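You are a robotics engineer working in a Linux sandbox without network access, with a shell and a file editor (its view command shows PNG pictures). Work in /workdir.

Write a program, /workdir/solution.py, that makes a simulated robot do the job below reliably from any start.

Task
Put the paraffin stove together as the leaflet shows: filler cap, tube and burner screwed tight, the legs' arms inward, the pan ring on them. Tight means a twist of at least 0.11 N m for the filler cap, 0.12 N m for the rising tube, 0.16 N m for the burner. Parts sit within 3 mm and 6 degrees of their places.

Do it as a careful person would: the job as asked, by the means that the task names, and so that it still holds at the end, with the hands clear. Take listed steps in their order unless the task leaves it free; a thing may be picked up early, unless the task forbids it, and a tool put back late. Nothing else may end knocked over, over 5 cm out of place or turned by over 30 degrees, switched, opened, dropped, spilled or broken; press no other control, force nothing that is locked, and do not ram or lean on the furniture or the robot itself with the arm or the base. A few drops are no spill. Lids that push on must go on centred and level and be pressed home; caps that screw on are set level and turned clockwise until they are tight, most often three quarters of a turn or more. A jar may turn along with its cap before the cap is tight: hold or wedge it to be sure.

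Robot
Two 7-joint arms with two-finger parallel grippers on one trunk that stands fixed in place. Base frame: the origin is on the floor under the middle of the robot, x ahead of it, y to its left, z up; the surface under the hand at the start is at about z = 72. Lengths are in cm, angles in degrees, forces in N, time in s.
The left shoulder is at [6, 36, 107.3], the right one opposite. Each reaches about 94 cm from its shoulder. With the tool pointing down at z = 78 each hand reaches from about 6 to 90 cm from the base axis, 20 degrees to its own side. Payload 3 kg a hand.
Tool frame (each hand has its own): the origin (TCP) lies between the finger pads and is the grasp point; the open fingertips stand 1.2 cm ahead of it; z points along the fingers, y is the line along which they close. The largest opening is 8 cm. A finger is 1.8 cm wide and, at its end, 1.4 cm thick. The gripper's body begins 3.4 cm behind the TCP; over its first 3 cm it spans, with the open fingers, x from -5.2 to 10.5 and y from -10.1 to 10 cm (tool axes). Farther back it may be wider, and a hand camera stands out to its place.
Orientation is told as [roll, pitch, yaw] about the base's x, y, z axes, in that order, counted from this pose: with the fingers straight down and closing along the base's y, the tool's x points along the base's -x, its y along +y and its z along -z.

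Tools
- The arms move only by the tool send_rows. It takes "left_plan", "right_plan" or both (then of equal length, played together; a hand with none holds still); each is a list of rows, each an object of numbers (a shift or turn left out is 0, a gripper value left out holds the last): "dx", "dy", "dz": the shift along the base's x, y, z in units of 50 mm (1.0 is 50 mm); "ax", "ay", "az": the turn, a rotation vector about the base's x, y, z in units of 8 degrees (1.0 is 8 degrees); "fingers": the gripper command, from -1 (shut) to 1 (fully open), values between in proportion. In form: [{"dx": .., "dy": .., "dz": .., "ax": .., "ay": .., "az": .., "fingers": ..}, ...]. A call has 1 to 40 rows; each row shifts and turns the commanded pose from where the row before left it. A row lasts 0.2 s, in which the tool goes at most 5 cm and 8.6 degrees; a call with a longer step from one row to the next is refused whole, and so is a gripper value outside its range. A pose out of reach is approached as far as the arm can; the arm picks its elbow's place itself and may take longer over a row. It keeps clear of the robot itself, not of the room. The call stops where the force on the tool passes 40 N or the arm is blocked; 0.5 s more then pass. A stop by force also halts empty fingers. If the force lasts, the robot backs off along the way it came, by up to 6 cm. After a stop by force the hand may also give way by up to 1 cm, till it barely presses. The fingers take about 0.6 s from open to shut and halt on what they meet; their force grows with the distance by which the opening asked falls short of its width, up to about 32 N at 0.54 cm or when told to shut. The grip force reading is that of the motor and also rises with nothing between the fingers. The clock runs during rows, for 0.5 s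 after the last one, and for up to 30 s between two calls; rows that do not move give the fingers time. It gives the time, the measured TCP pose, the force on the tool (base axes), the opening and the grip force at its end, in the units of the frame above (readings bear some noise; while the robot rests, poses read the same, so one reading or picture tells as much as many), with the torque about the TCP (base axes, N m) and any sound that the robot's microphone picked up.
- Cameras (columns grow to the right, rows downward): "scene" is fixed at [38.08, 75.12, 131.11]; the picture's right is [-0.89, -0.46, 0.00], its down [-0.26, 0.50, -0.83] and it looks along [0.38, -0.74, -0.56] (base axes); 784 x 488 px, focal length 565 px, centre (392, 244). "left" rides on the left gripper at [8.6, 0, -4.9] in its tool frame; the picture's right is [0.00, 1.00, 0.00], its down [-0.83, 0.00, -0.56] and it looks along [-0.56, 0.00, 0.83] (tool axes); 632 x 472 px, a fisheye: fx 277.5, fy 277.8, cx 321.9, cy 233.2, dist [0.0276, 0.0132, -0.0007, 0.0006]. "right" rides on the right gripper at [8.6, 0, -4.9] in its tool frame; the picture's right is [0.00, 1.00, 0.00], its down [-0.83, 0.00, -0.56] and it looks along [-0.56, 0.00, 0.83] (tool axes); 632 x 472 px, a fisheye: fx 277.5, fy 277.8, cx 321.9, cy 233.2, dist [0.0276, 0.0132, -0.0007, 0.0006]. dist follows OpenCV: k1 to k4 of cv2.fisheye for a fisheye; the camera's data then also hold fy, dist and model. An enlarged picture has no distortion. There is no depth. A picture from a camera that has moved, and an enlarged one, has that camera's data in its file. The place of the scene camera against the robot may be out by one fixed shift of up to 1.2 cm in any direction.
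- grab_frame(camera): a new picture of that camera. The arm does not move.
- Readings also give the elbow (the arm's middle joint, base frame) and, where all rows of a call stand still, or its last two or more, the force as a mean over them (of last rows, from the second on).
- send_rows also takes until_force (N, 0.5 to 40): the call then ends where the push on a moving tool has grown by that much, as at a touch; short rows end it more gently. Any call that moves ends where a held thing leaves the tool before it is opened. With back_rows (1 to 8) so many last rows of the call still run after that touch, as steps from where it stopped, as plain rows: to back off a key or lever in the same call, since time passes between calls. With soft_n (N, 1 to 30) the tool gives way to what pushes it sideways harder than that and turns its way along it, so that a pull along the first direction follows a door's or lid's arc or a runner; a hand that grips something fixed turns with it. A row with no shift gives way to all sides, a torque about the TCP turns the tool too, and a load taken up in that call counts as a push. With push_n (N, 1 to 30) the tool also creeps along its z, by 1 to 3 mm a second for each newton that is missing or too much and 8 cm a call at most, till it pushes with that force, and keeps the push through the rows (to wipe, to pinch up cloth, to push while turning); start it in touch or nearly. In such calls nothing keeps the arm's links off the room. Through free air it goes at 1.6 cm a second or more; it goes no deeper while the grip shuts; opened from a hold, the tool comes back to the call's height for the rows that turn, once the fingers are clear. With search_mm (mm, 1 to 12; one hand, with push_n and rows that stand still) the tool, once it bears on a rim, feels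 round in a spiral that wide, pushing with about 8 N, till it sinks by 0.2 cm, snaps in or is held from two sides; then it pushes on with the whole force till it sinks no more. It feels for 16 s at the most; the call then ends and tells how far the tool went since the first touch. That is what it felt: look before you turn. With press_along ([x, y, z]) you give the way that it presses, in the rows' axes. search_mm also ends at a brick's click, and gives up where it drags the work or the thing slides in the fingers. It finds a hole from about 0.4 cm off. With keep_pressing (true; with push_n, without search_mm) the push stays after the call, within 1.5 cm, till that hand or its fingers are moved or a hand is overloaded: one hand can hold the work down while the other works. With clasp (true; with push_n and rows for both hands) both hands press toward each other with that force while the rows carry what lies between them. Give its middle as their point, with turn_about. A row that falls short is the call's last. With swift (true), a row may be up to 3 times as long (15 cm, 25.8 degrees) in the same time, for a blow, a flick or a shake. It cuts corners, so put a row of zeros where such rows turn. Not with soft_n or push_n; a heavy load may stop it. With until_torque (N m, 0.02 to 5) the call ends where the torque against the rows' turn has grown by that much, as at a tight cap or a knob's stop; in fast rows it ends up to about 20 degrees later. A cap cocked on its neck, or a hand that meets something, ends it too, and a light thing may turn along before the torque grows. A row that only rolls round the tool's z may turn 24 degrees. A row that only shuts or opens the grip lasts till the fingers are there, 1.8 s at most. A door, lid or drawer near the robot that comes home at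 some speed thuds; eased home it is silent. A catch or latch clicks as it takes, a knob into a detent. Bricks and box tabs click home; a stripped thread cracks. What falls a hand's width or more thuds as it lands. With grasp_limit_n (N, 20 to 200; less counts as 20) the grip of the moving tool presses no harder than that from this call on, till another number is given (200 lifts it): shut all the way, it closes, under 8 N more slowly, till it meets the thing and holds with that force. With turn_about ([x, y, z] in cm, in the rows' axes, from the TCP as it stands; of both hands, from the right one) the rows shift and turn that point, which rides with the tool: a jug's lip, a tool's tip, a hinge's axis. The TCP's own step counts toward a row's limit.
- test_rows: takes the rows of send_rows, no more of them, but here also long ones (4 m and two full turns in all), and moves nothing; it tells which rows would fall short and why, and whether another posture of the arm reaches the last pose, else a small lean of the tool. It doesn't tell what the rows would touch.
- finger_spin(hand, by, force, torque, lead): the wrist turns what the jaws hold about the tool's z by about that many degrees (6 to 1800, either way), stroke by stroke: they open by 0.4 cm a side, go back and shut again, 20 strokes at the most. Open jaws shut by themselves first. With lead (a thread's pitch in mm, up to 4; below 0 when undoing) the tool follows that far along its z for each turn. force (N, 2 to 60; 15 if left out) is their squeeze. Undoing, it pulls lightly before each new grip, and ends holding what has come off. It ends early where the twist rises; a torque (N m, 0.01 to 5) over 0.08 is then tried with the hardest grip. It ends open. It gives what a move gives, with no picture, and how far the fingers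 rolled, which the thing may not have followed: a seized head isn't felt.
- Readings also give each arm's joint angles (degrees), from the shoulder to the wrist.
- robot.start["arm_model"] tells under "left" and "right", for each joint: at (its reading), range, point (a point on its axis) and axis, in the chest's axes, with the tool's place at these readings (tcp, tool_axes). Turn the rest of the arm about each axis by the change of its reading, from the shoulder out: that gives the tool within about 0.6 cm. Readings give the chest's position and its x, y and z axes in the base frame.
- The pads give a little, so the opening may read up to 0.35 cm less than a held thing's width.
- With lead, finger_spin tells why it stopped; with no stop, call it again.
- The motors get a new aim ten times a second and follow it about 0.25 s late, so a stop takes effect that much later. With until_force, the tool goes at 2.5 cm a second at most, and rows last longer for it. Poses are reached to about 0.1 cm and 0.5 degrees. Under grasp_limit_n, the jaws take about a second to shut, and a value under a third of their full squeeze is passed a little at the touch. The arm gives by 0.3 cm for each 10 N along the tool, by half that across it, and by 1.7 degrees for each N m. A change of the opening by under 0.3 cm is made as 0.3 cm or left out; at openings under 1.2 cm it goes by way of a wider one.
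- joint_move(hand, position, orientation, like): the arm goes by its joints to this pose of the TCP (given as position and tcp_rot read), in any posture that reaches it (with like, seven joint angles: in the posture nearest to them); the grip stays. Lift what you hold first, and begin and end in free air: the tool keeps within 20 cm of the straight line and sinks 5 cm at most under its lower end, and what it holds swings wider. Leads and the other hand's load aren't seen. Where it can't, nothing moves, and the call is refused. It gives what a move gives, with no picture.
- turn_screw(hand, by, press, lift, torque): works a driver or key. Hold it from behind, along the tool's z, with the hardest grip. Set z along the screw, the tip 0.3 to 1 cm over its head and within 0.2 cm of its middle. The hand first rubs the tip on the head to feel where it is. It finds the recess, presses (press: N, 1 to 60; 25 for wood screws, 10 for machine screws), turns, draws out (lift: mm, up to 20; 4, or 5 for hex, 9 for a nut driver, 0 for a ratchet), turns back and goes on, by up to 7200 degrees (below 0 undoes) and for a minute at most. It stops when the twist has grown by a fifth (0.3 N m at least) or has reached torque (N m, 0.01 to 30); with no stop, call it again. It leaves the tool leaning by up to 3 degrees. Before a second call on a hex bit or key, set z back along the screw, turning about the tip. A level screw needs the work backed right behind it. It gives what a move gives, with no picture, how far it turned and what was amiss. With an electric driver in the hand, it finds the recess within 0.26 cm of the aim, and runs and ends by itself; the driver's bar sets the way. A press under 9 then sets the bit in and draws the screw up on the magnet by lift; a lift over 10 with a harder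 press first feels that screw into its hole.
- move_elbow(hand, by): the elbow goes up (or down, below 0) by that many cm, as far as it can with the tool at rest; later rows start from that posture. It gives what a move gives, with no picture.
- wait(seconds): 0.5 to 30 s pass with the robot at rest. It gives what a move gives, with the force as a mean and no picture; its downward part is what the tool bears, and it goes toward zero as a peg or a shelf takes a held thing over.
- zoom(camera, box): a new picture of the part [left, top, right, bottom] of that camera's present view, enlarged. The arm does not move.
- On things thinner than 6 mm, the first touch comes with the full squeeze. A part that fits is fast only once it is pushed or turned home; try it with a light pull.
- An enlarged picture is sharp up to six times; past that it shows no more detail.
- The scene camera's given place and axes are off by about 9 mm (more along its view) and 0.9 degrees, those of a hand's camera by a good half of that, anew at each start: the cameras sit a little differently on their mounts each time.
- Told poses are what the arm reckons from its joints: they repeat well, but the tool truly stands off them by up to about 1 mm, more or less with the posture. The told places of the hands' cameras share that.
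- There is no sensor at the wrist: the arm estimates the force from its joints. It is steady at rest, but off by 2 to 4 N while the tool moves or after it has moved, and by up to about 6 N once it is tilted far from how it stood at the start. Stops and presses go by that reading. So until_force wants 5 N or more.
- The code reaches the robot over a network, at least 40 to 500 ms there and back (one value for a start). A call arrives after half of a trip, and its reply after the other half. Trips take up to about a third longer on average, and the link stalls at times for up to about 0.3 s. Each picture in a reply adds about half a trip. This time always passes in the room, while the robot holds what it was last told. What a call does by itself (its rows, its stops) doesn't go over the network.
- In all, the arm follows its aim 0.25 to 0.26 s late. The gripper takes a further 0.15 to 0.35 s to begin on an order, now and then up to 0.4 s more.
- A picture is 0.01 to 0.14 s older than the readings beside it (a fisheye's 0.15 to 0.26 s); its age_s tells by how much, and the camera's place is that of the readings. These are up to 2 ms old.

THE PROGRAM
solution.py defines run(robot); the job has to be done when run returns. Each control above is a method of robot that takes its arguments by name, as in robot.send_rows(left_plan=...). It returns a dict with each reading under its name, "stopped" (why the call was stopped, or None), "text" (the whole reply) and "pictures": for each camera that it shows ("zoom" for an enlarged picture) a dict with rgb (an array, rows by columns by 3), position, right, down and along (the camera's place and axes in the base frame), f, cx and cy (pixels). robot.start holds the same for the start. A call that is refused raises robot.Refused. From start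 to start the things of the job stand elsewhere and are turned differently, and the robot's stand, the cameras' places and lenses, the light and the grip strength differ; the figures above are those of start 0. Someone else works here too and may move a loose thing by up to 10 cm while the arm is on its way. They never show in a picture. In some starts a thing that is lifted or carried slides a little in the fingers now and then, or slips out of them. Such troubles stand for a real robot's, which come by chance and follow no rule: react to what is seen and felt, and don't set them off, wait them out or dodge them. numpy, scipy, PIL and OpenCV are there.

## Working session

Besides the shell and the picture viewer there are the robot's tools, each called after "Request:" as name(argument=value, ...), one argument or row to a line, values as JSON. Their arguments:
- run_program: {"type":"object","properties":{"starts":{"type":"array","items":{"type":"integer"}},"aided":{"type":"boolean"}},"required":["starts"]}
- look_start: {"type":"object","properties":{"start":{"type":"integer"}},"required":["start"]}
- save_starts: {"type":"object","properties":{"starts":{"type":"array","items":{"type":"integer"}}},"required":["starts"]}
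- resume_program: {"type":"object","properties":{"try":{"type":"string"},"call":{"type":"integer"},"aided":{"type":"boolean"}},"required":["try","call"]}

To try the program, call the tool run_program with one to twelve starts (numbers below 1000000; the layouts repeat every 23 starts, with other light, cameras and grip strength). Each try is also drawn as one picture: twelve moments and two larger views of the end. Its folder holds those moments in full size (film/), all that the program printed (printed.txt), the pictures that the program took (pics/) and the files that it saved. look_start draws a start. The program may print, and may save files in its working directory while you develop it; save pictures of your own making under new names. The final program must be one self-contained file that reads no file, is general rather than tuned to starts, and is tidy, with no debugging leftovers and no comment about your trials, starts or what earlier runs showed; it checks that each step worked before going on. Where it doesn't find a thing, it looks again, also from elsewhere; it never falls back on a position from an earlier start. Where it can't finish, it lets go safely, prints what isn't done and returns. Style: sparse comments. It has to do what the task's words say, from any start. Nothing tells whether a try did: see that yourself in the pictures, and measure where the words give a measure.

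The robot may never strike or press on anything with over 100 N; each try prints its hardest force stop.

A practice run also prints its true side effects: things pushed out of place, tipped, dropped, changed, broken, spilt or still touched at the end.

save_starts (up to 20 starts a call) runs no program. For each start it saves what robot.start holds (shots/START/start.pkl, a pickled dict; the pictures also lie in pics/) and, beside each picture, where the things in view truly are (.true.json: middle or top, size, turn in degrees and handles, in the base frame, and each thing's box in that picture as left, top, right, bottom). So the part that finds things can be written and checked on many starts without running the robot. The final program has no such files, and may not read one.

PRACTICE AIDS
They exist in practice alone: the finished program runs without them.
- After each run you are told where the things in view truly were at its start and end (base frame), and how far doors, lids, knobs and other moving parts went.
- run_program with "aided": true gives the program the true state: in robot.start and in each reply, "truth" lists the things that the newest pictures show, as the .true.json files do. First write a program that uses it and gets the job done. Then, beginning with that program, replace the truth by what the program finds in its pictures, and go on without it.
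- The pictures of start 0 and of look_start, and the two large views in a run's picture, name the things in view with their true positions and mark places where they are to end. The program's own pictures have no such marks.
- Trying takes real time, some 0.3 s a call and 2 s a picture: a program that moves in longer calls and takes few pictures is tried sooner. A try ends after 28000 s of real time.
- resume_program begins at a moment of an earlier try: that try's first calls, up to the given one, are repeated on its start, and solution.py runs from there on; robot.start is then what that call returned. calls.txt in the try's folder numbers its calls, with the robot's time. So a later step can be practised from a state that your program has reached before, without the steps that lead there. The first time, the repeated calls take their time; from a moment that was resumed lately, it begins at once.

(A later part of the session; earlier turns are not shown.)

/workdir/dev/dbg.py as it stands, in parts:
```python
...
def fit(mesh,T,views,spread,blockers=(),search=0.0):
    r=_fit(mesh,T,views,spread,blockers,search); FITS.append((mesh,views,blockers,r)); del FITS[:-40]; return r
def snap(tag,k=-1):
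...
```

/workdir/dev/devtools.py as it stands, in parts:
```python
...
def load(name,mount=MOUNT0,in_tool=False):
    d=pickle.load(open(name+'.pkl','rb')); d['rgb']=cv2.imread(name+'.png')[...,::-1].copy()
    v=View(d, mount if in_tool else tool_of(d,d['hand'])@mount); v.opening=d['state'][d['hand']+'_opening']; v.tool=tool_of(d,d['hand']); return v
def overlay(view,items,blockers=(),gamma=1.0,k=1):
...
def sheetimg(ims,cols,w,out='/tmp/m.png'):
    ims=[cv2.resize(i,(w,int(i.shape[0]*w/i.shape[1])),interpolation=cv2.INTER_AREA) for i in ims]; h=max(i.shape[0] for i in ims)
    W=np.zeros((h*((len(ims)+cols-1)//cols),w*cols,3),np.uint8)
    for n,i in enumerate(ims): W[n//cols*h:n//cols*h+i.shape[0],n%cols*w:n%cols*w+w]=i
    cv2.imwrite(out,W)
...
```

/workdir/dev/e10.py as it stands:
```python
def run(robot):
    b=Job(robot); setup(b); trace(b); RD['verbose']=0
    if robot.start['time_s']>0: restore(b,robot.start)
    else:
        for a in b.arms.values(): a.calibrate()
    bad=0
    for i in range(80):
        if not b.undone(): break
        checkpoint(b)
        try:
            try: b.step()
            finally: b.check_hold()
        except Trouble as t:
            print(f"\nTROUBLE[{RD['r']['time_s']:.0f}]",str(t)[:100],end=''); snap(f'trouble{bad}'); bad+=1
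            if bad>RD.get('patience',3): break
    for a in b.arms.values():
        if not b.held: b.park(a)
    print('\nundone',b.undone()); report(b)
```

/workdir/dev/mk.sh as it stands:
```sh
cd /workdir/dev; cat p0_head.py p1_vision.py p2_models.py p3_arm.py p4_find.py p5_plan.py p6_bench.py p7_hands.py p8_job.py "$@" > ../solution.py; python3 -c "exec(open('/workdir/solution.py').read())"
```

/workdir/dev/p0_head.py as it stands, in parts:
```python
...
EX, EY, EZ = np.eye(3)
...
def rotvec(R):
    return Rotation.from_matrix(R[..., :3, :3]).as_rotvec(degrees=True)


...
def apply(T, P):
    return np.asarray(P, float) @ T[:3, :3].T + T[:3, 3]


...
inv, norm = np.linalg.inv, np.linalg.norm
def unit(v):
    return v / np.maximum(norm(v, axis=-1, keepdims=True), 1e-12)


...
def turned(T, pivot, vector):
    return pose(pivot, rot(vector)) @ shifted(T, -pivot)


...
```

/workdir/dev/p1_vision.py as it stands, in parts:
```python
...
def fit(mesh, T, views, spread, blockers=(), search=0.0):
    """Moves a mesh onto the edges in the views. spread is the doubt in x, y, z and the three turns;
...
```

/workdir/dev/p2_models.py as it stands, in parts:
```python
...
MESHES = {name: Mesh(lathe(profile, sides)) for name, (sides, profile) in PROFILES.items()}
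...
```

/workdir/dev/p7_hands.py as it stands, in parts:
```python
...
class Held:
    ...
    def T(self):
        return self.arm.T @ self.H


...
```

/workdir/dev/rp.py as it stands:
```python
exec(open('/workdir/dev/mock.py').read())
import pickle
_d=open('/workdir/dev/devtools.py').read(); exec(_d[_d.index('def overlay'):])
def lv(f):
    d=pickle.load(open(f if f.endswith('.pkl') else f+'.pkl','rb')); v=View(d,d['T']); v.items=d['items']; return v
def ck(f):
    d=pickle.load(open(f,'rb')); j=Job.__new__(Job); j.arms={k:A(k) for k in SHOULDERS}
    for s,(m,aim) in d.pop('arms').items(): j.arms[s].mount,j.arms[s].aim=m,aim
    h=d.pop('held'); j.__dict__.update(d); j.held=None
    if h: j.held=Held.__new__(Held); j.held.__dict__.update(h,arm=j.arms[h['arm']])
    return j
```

Request:
resume_program(
  try="019_start7",
  call=604,
  aided=true,
)

```text
start 7: the program crashed; ended at 822 s after 2 calls; force stops 2, the hardest at 97 N; side effects: ps tube on the floor; picture: runs/020_start7/film.png
truly, at the start (base frame, cm): stove tank middle [72.4, 8.8, 76.0], turned -27.0 degrees; stove leg middle [71.4, -7.9, 80.8], turned -78.0 degrees; stove leg middle [76.8, -6.7, 80.8], turned -78.0 degrees; stove leg middle [82.2, -5.6, 80.8], turned -78.0 degrees; pan ring middle [72.1, -25.9, 72.4], turned 118.0 degrees; spirit cup middle [69.2, 30.6, 72.6], turned 67.0 degrees; inner burner cap middle [58.9, 22.1, 72.6], turned 179.0 degrees; outer burner cap middle [81.1, 43.7, 72.9], turned -12.0 degrees; filler cap middle [72.4, 40.5, 72.7], turned 168.0 degrees; rising tube middle [76.5, 27.4, 73.1], turned 82.0 degrees; burner middle [63.3, 39.7, 74.0], turned -34.0 degrees; leg holder middle [77.3, -8.1, 73.8], turned -78.0 degrees
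truly, at the end (base frame, cm): stove tank middle [66.9, 5.4, 76.0], turned -49.0 degrees; stove leg middle [71.4, -7.9, 80.8], turned -78.0 degrees; stove leg middle [76.8, -6.7, 80.8], turned -78.0 degrees; stove leg middle [82.2, -5.6, 80.8], turned -78.0 degrees; pan ring middle [72.1, -25.9, 72.4], turned 118.0 degrees; spirit cup middle [69.2, 30.6, 72.6], turned 67.0 degrees; inner burner cap middle [58.9, 22.1, 72.6], turned 179.0 degrees; outer burner cap middle [81.1, 43.7, 72.9], turned -12.0 degrees; filler cap middle [62.5, 2.6, 79.9], turned 116.0 degrees; rising tube middle [2.3, 50.7, 1.1], turned -174.0 degrees; burner middle [63.3, 39.7, 74.0], turned -34.0 degrees; sheave middle [61.5, -56.5, 72.8], turned -90.0 degrees; sheave middle [61.5, -66.5, 72.8], turned -90.0 degrees; middle plate middle [72.0, -59.3, 73.6], turned -90.0 degrees
no checkpoint
```

Request:
run_program(
  starts=[0],
  aided=true,
)

```text
start 0: the program crashed; ended at 868 s after 613 calls; force stops 0; side effects: ps leg is still touched; picture: runs/021_start0/film.png
truly, at the start (base frame, cm): stove tank middle [78.4, 7.0, 76.0], turned -3.0 degrees; stove leg middle [64.7, -5.0, 80.8], turned -119.0 degrees; stove leg middle [69.6, -7.6, 80.8], turned -119.0 degrees; stove leg middle [74.4, -10.2, 80.8], turned -119.0 degrees; pan ring middle [88.5, -17.6, 72.4], turned 167.0 degrees; spirit cup middle [89.1, 18.4, 72.6], turned 178.0 degrees; inner burner cap middle [64.7, 32.2, 72.6], turned -153.0 degrees; outer burner cap middle [79.5, 41.2, 72.9], turned 3.0 degrees; filler cap middle [82.2, 34.8, 72.7], turned 178.0 degrees; rising tube middle [68.6, 41.3, 73.1], turned -38.0 degrees; burner middle [69.8, 25.1, 74.0], turned -50.0 degrees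; leg holder middle [69.1, -9.0, 73.8], turned -119.0 degrees
truly, at the end (base frame, cm): stove tank middle [72.3, 12.7, 76.0], turned -49.0 degrees; stove leg middle [72.4, 7.2, 82.0], turned -79.0 degrees; stove leg middle [75.6, 16.6, 86.5], turned 42.0 degrees; stove leg middle [74.4, -10.2, 80.8], turned -119.0 degrees; pan ring middle [88.5, -17.6, 72.4], turned 167.0 degrees; spirit cup middle [71.3, 12.7, 83.0], turned -97.0 degrees; inner burner cap middle [71.2, 12.6, 86.6], turned -167.0 degrees; outer burner cap middle [71.2, 12.7, 86.8], turned -12.0 degrees; filler cap middle [68.0, 9.8, 79.9], turned 83.0 degrees; rising tube middle [71.3, 12.6, 81.4], turned 96.0 degrees; burner middle [71.3, 12.6, 84.7], turned -49.0 degrees; leg holder middle [69.1, -9.0, 73.8], turned -119.0 degrees; leaflet middle [110.1, 11.5, 85.3], turned -91.0 degrees; sheave middle [66.5, -61.5, 72.8], turned -90.0 degrees; sheave middle [66.5, -71.5, 72.8], turned -90.0 degrees

[60] tank l c1 0/0>68,13,72 L0.84
[92] filler l c0 0/0>69,9,80 L0.87 S0.72 H0.93e(0,0,0) d0.0/0 gap0.02 C0.91 0.02,0.07,0 g48 g45 g37 g31 g16 g9 a5/24T0.16 a3/24T-0.07 a11/24T0.13 g0 T0 -0.17[y-2 foot79.2 t0 r131]
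[262] rising l c4 39/52>70,13,80 L0.76 S0.78 H0.77e(0,0,0) d0.0/0 gap-0.01 C0.77 0.08,-0.01,1 g50 g50 g42 g31 g27 g15 g7 g2 a6/24T0.21 a2/24T0.13 a8/24T0.38 a2/24T0.14 a7/24T0.29 g-1 T0 -0.01[y-29 foot79.0 t0 r145]
[486] spirit l c5 26/26>71,13,82 L0.94 S0.71 H0.85e(0,0,0) d0.1/0 gap-0.02 C0.91 0.06,-0.02,0
[525] burner l c0 0/0>71,13,83 L0.91 S0.78 H0.86e(-1,1,0) d0.0/0 gap-0.03 C0.87 0.00,-0.02,0 g46 g47 g40 g29 g24 g10 g5 g-3 a5/24T0.27 a13/24T0.24 g-3 T0 0.00[y-49 foot82.7 t0 r0]
[735] inner  l c2 0/0>71,13,86 L0.88 S0.79 H0.94e(0,0,0) d0.0/0 gap-0.01 C0.89 0.04,-0.01,0
[772] outer  l c2 0/0>71,13,86 L0.93 S0.77 H0.69e(0,-1,-1) d0.0/0 gap-0.00 C0.87 0.03,-0.01,0
[811] third  l c0 2/0>73,6,74 L0.91 S0.76 H0.96e(0,0,0)y1 d0.1/0 gap-0.00 C0.92 0.03,0.04,0
[855] second l c1 2/0>76,17,74 L0.78 S0.75Traceback (most recent call last):
  File "<frozen runpy>", line 203, in _run_module_as_main
  File "<frozen runpy>", line 88, in _run_code
  File "solution.py", line 1688, in run
    try: b.step()
         ~~~~~~^^
  File "solution.py", line 1542, in step
    return self.deliver()
           ~~~~~~~~~~~~^^
  File "solution.py", line 1315, in deliver
    return self.insert(goal) if held.base else self.set_down(goal)
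           ~~~~~~~~~~~^^^^^^
  File "solution.py", line 1270, in insert
    self.measure()
    ~~~~~~~~~~~~^^
  File "solution.py", line 1648, in g
    r=f(*a,**k); after(r,*a,**k); return r
                 ~~~~~^^^^^^^^^^
  File "solution.py", line 1656, in measured
    h=b.held; k=[i for i,f in enumerate(FITS) if f[3][0] is h.H][-1]; d=inv(RD['H'])@h.H; p=apply(inv(RD['H']),(0,0,0))
                ~~~~~~~~~~~~~~~~~~~~~~~~~~~~~~~~~~~~~~~~~~~~~~~~^^^^
IndexError: list index out of range
```

```bash
cd /workdir/dev; sed -i 's/del FITS\[:-40\]/del FITS[:-150]/' dbg.py; sh mk.sh dbg.py e10.py; ls ../runs/021_start0/ck_8*; for t in $(ls ../runs/021_start0/ck_8* | sed 's/.*ck_//; s/.pkl//'); do grep " $t " ../runs/021_start0/calls.txt; done
```

```text
../runs/021_start0/ck_811.2.pkl
../runs/021_start0/ck_833.0.pkl
../runs/021_start0/ck_855.0.pkl
575 811.2 s send_rows
589 833.0 s send_rows
605 855.0 s send_rows
```

Request:
resume_program(
  try="021_start0",
  call=589,
  aided=true,
)

```text
start 0: the program ran to its end; ended at 993 s after 102 calls; force stops 0; side effects: none; picture: runs/022_start0/film.png
truly, at the start (base frame, cm): stove tank middle [78.4, 7.0, 76.0], turned -3.0 degrees; stove leg middle [64.7, -5.0, 80.8], turned -119.0 degrees; stove leg middle [69.6, -7.6, 80.8], turned -119.0 degrees; stove leg middle [74.4, -10.2, 80.8], turned -119.0 degrees; pan ring middle [88.5, -17.6, 72.4], turned 167.0 degrees; spirit cup middle [89.1, 18.4, 72.6], turned 178.0 degrees; inner burner cap middle [64.7, 32.2, 72.6], turned -153.0 degrees; outer burner cap middle [79.5, 41.2, 72.9], turned 3.0 degrees; filler cap middle [82.2, 34.8, 72.7], turned 178.0 degrees; rising tube middle [68.6, 41.3, 73.1], turned -38.0 degrees; burner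 middle [69.8, 25.1, 74.0], turned -50.0 degrees; leg holder middle [69.1, -9.0, 73.8], turned -119.0 degrees
truly, at the end (base frame, cm): stove tank middle [72.3, 12.7, 76.0], turned -49.0 degrees; stove leg middle [72.4, 7.2, 82.0], turned -79.0 degrees; stove leg middle [75.3, 16.5, 82.0], turned 41.0 degrees; stove leg middle [66.0, 14.3, 82.0], turned 161.0 degrees; pan ring middle [71.2, 12.8, 89.6], turned -174.0 degrees; spirit cup middle [71.3, 12.7, 83.0], turned -97.0 degrees; outer burner cap middle [71.2, 12.7, 86.8], turned -12.0 degrees; filler cap middle [68.0, 9.8, 79.9], turned 83.0 degrees; rising tube middle [71.3, 12.6, 81.4], turned 96.0 degrees; burner middle [71.3, 12.6, 84.7], turned -49.0 degrees; sheave middle [66.5, -61.5, 72.8], turned -90.0 degrees; sheave middle [66.5, -71.5, 72.8], turned -90.0 degrees

[854] second l c1 2/0>76,17,74 L0.82 S0.73 H0.91e(-1,-1,1)y-0 d0.5/2 gap0.15 C0.94 0.04,0.05,1
[914] first  r c3 42/42>65,15,74 L0.97 S0.71 H0.92e(0,0,1)y-0 d0.1/0 gap0.12 C0.90 0.07,0.07,3
[964] pan ri r c2 35/35>71,13,89 L0.89 S0.78w H0.60e(0,1,3) d0.5/8 gap-0.01 C0.84 0.09,0.01,0
undone []
tank e(0,1,0)y0; holder ; filler e(0,1,0); rising e(-1,1,-1); spirit e(-1,0,0); burner e(-1,1,0); inner e(0,1,-1); outer e(0,0,0); third e(-1,0,0)y0; second e(0,-2,0)y0; first e(-4,1,1)y-1; pan e(0,-1,0)
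```

View /workdir/runs/022_start0/film.png

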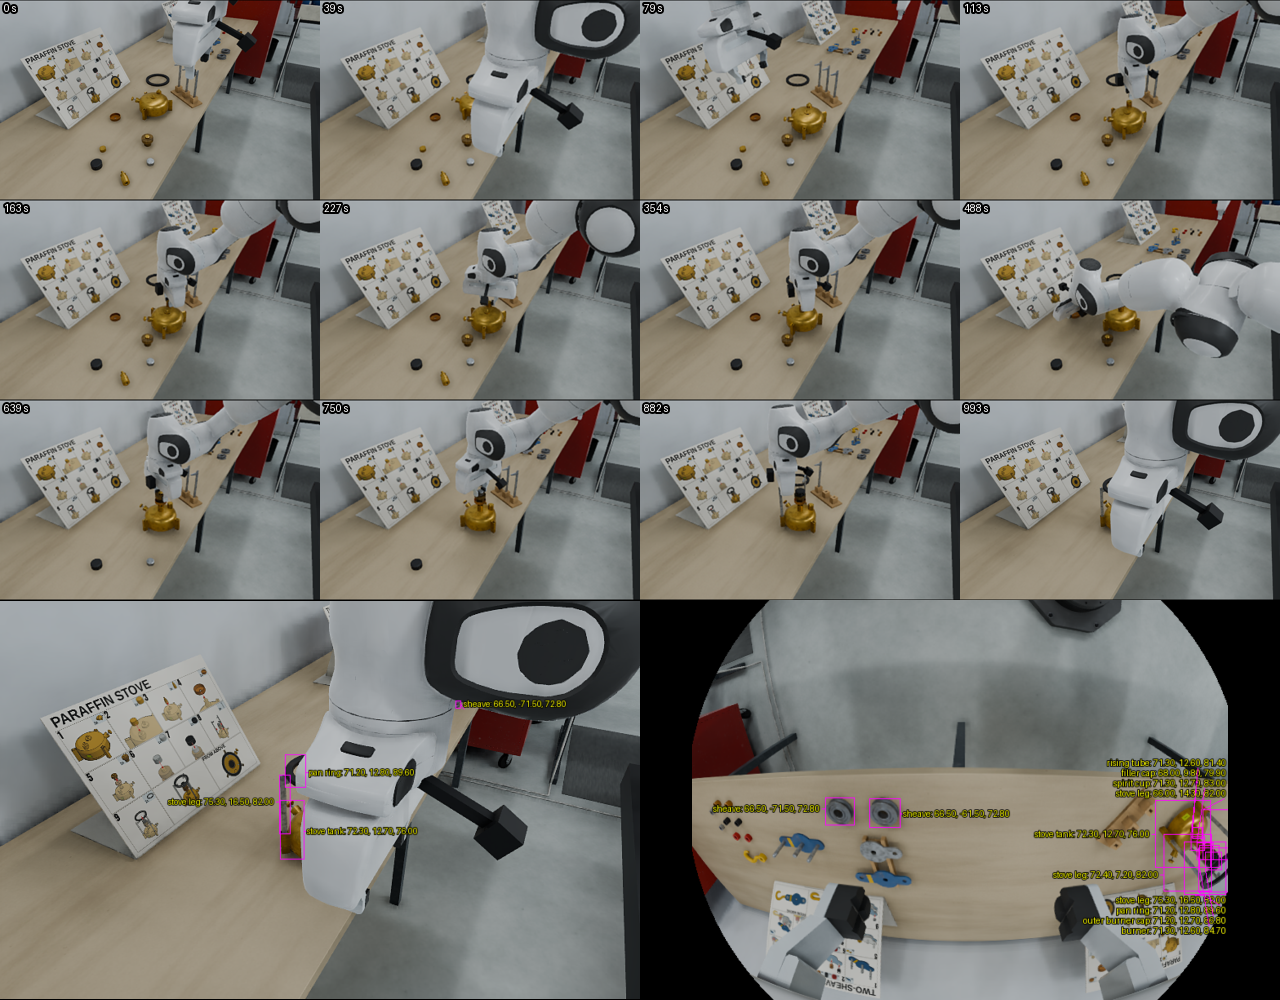

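```bash
cd /workdir/dev; ls ../runs/022_start0/s*.png; cat mont.py; sed -n '/def overlay/,$p' devtools.py
```

```text
../runs/022_start0/s001_sight.png
../runs/022_start0/s002_held.png
../runs/022_start0/s002_held_1.png
../runs/022_start0/s003_put.png
../runs/022_start0/s003_put_1.png
../runs/022_start0/s004_sight.png
../runs/022_start0/s005_held.png
../runs/022_start0/s005_held_1.png
../runs/022_start0/s006_put.png
../runs/022_start0/s006_put_1.png
../runs/022_start0/s007_sight.png
../runs/022_start0/s008_held.png
../runs/022_start0/s009_put.png
import sys
from PIL import Image, ImageDraw
out=sys.argv[1]; cols=int(sys.argv[2]); w=int(sys.argv[3]); fs=sys.argv[4:]
ims=[]
for f in fs:
    rot = f.endswith(':r'); f=f[:-2] if rot else f
    im=Image.open(f).convert('RGB')
    if rot: im=im.rotate(180)
    im=im.resize((w,int(im.height*w/im.width)),Image.LANCZOS)
    ImageDraw.Draw(im).text((3,3),f.split('/')[-1],fill=(255,0,0)); ims.append(im)
h=max(i.height for i in ims); rows=(len(ims)+cols-1)//cols
W=Image.new('RGB',(w*cols,h*rows))
for i,im in enumerate(ims): W.paste(im,((i%cols)*w,(i//cols)*h))
W.save(out)
def overlay(view,items,blockers=(),gamma=1.0,k=1):
    im=(255*(view.rgb[...,::-1]/255.)**gamma).astype(np.uint8).copy()
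    if k!=1: im=cv2.resize(im,None,fx=k,fy=k,interpolation=cv2.INTER_CUBIC)
    for mesh,T in items:
        p=Probe(mesh,T,view,3,blockers)
        if not len(p.P): continue
        st,pl=p.peaks(); q=(st*np.exp(-.5*(pl/1.5)**2)).max(1)
        for uv,s in zip(p.uv,q):
            cv2.circle(im,tuple(np.rint(((uv+.5)*k-.5)*16).astype(int)),14,(0,255,0) if s>.4 else (0,0,255),-1,cv2.LINE_AA,4)
    return im
def sheetimg(ims,cols,w,out='/tmp/m.png'):
    ims=[cv2.resize(i,(w,int(i.shape[0]*w/i.shape[1])),interpolation=cv2.INTER_AREA) for i in ims]; h=max(i.shape[0] for i in ims)
    W=np.zeros((h*((len(ims)+cols-1)//cols),w*cols,3),np.uint8)
    for n,i in enumerate(ims): W[n//cols*h:n//cols*h+i.shape[0],n%cols*w:n%cols*w+w]=i
    cv2.imwrite(out,W)
def fit_dims(build,x,sig,views,widths=(8,6,4,3,2,1.5,1.2,1,1)):
    """build(x,k)->(mesh,T) for view k"""
    x=np.array(x,float); x0=x.copy(); sig=np.array(sig,float)
    for width in widths:
        J=[];S=[];PL=[]
        for k,v in enumerate(views):
            m,T=build(x,k); p=Probe(m,T,v,int(2.5*width)+3)
            cols=[]
            for i in range(len(x)):
                if sig[i]<1e-4: cols.append(np.zeros(len(p.P))); continue
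                xx=x.copy(); xx[i]+=1e-3; m2,T2=build(xx,k); cols.append(p.offsets(p.points(apply(T2,m2.V)))/1e-3)
            J.append(np.stack(cols,1)); s,pl=p.peaks(); S.append(s); PL.append(pl)
        J,S,PL=map(np.concatenate,(J,S,PL)); d=np.zeros(len(x)); r=np.arange(len(J)); sg=np.maximum(sig,1e-5)
        for it in range(4):
            miss=PL-(J@d)[:,None]; pull=S*np.exp(-.5*(miss/width)**2); b=pull.argmax(1); w=pull[r,b]/width**2
            H=(J.T*w)@J+np.diag(sg**-2); d=np.linalg.solve(H,(J.T*w)@PL[r,b]-(x-x0)*sg**-2)
        x+=d
    return x,(S*np.exp(-.5*(miss/1.5)**2)).max(1).mean(),np.sqrt(np.diag(np.linalg.inv(H)))
def ray(v,uv):
    q=np.r_[(np.array(uv,float)-v.centre)/v.f,1]; return unit(v.T[:3,:3]@q)
def tri(views,uvs):
    A=np.zeros((3,3)); b=np.zeros(3)
    for v,uv in zip(views,uvs):
        r=ray(v,uv); Q=np.eye(3)-np.outer(r,r); A+=Q; b+=Q@v.eye
    return np.linalg.solve(A,b)
def onplane(v,uv,p,n):
    r=ray(v,uv); return v.eye+r*((np.array(p)-v.eye)@n)/(r@n)
def load2(name):
    d=pickle.load(open(name+'.pkl','rb')); v=View(d,d['T']); v.tool=d.get('tool'); v.opening=d.get('opening'); v.items=d.get('items'); return v
```

```bash
cd /workdir/runs/022_start0; python3 ../../dev/mont.py /tmp/m.png 4 480 s002_held.png s002_held_1.png s006_put.png s006_put_1.png s007_sight.png s008_held.png s009_put.png s004_sight.png
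```

```text
(no output)
```

View /tmp/m.png

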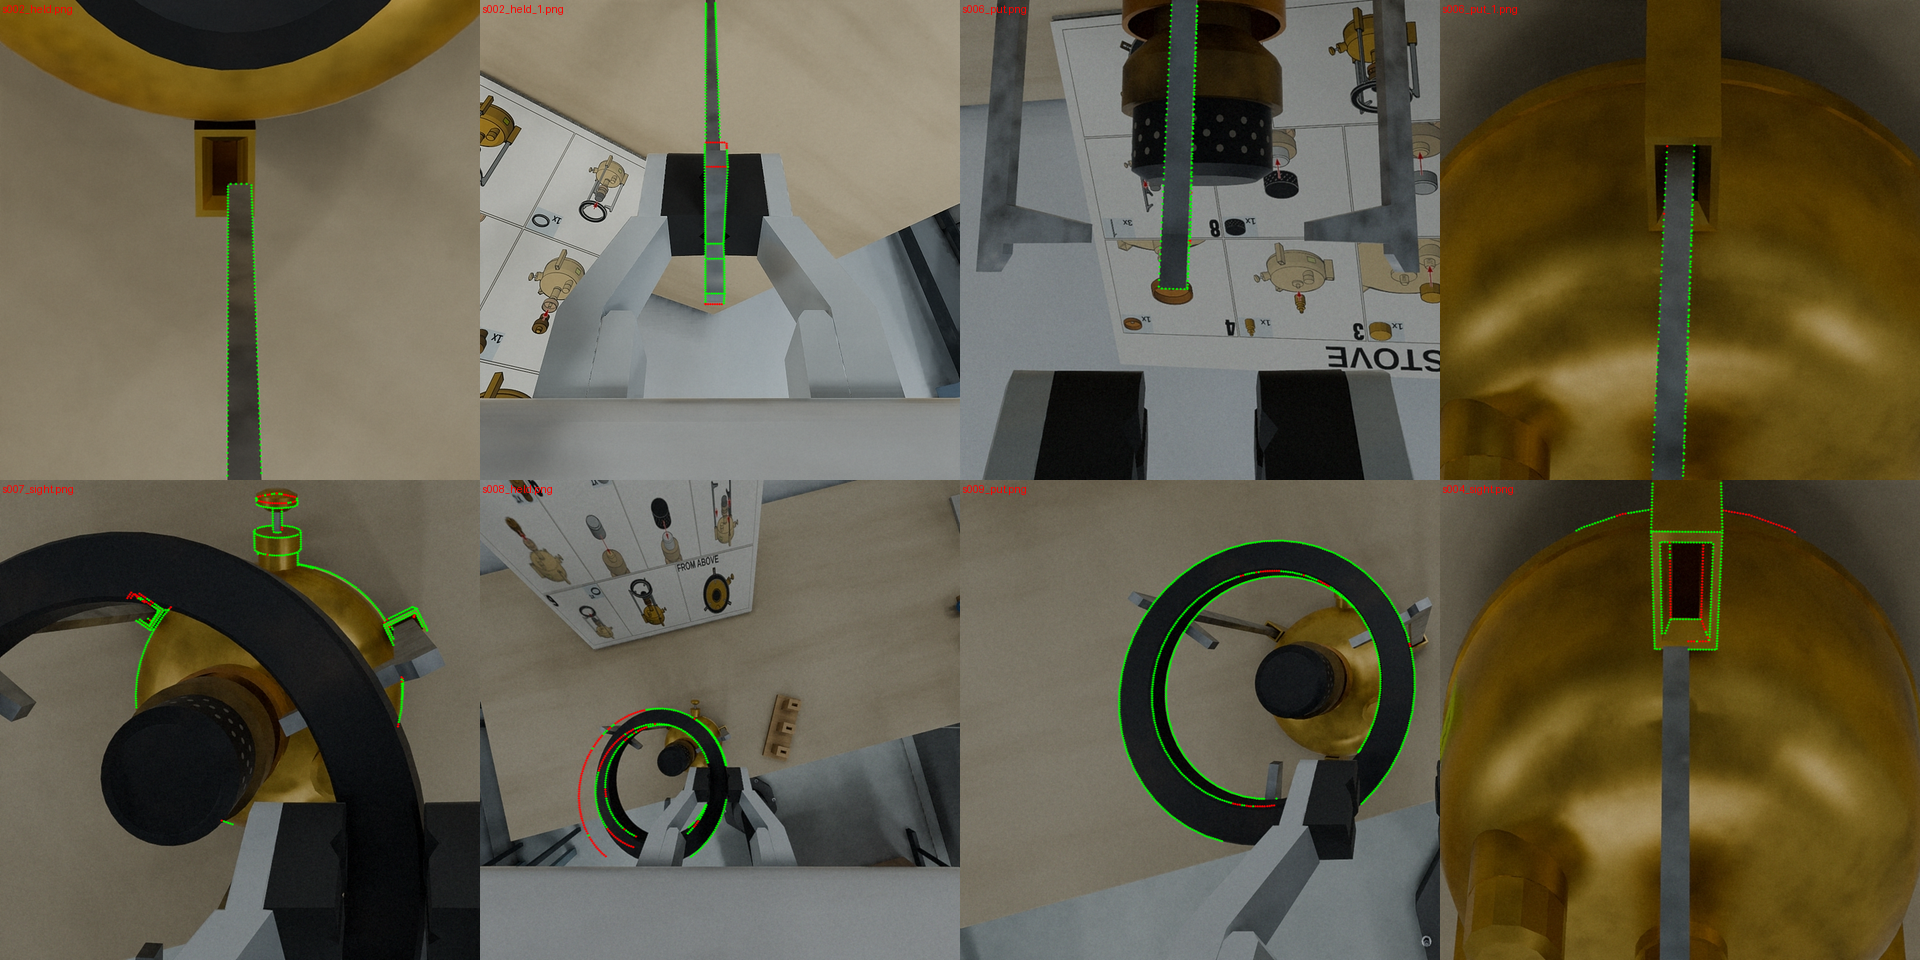

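```bash
cd /workdir/dev; cat > /tmp/b.py <<'EOF'
exec(open('/workdir/dev/rp.py').read())
v=lv('../runs/022_start0/s008_held'); H0=v.items[0][1]; bl=v.picture['blockers']; m=MESHES['pan ring']
j=ck('../runs/022_start0/'+sorted(f.split('/')[-1] for f in glob.glob('../runs/022_start0/ck_*'))[-1]); Hg=j.held.H
print(Hg, H0)
res=[]
tang=Hg[:3,:3]@np.cross(EZ,unit(apply(inv(Hg),(0,0,0))*(1,1,0)))
for a in range(-24,25,4):
    H,q=fit(m,turned(Hg,np.zeros(3),tang*a),[v],(0.1,.08,.1,2,2,2),bl,0.0); res.append((q,H)); print(a,round(q,2),Hg[:3,:3].T@rotvec(H[:3,:3]@Hg[:3,:3].T),apply(inv(H),(0,0,0)),apply(inv(Hg),H[:3,3]))
print(apply(inv(Hg),(0,0,0)))
sheetimg([overlay(v,[(m,max(res,key=first)[1])],bl)],1,800)
EOF
python3 /tmp/b.py; python3 -c "
import json,glob
d=json.load(open(glob.glob('/workdir/shots/0/pics/*scene*.true.json')[0])); print(d.keys()); print([ (k,v) for k,v in d.items() if k!='things']); print(d['things'][1])"
```

```text
[[-0.82  0.01  0.57 -0.97]
 [ 0.01  1.   -0.   -5.6 ]
 [-0.57  0.   -0.82  1.37]
 [ 0.    0.    0.    1.  ]] [[-0.74  0.02  0.67 -1.63]
 [ 0.    1.   -0.03 -5.41]
 [-0.67 -0.02 -0.74  1.55]
 [ 0.    0.    0.    1.  ]]
-24 0.35 [26.9  -0.37 -0.25] [-0.02  5.69  1.33] [ 0.05  1.12 -2.09]
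-20 0.47 [22.13  1.73  0.34] [-0.35  5.82  1.46] [ 0.34  0.76 -1.88]
-16 0.52 [15.86  0.77  0.29] [-0.32  5.72  1.68] [ 0.36  0.56 -1.51]
-12 0.61 [12.84 -2.81 -0.15] [-0.27  5.69  1.61] [ 0.4   0.4  -1.15]
-8 0.85 [ 8.78 -5.87 -0.11] [-0.18  5.65  1.73] [ 0.43  0.28 -0.87]
-4 0.46 [ 2.31  0.73 -0.08] [-0.22  5.48  1.88] [ 0.22  0.2  -0.43]
0 0.42 [ 0.16 -1.6  -0.05] [-0.04  5.45  1.51] [0.11 0.15 0.15]
4 0.39 [-2.77 -1.9  -0.11] [-0.01  5.42  1.52] [0.09 0.11 0.41]
8 0.33 [-8.65 -1.44  0.25] [0.07 5.34 1.54] [0.02 0.09 0.96]
12 0.32 [-12.87  -0.48  -0.07] [0.03 5.32 1.55] [0.01 0.07 1.35]
16 0.26 [-15.13  -1.14   0.13] [0.07 5.52 1.56] [-0.01 -0.14  1.61]
20 0.23 [-20.44  -2.02   0.64] [0.04 5.55 1.66] [ 0.09 -0.18  2.06]
24 0.25 [-24.8    0.35   0.39] [0.04 5.61 1.68] [ 0.04 -0.2   2.5 ]
[0.04 5.6  1.67]
dict_keys(['time_s', 'things'])
[('time_s', 0.0)]
{'name': 'stove leg', 'centre': [64.7, -5.0, 80.8], 'size': [3.9, 0.4, 16.0], 'yaw': -119.0, 'tilt': 2, 'foot_top_z': [72.8, 88.8], 'box': [473, 171, 487, 239]}
```

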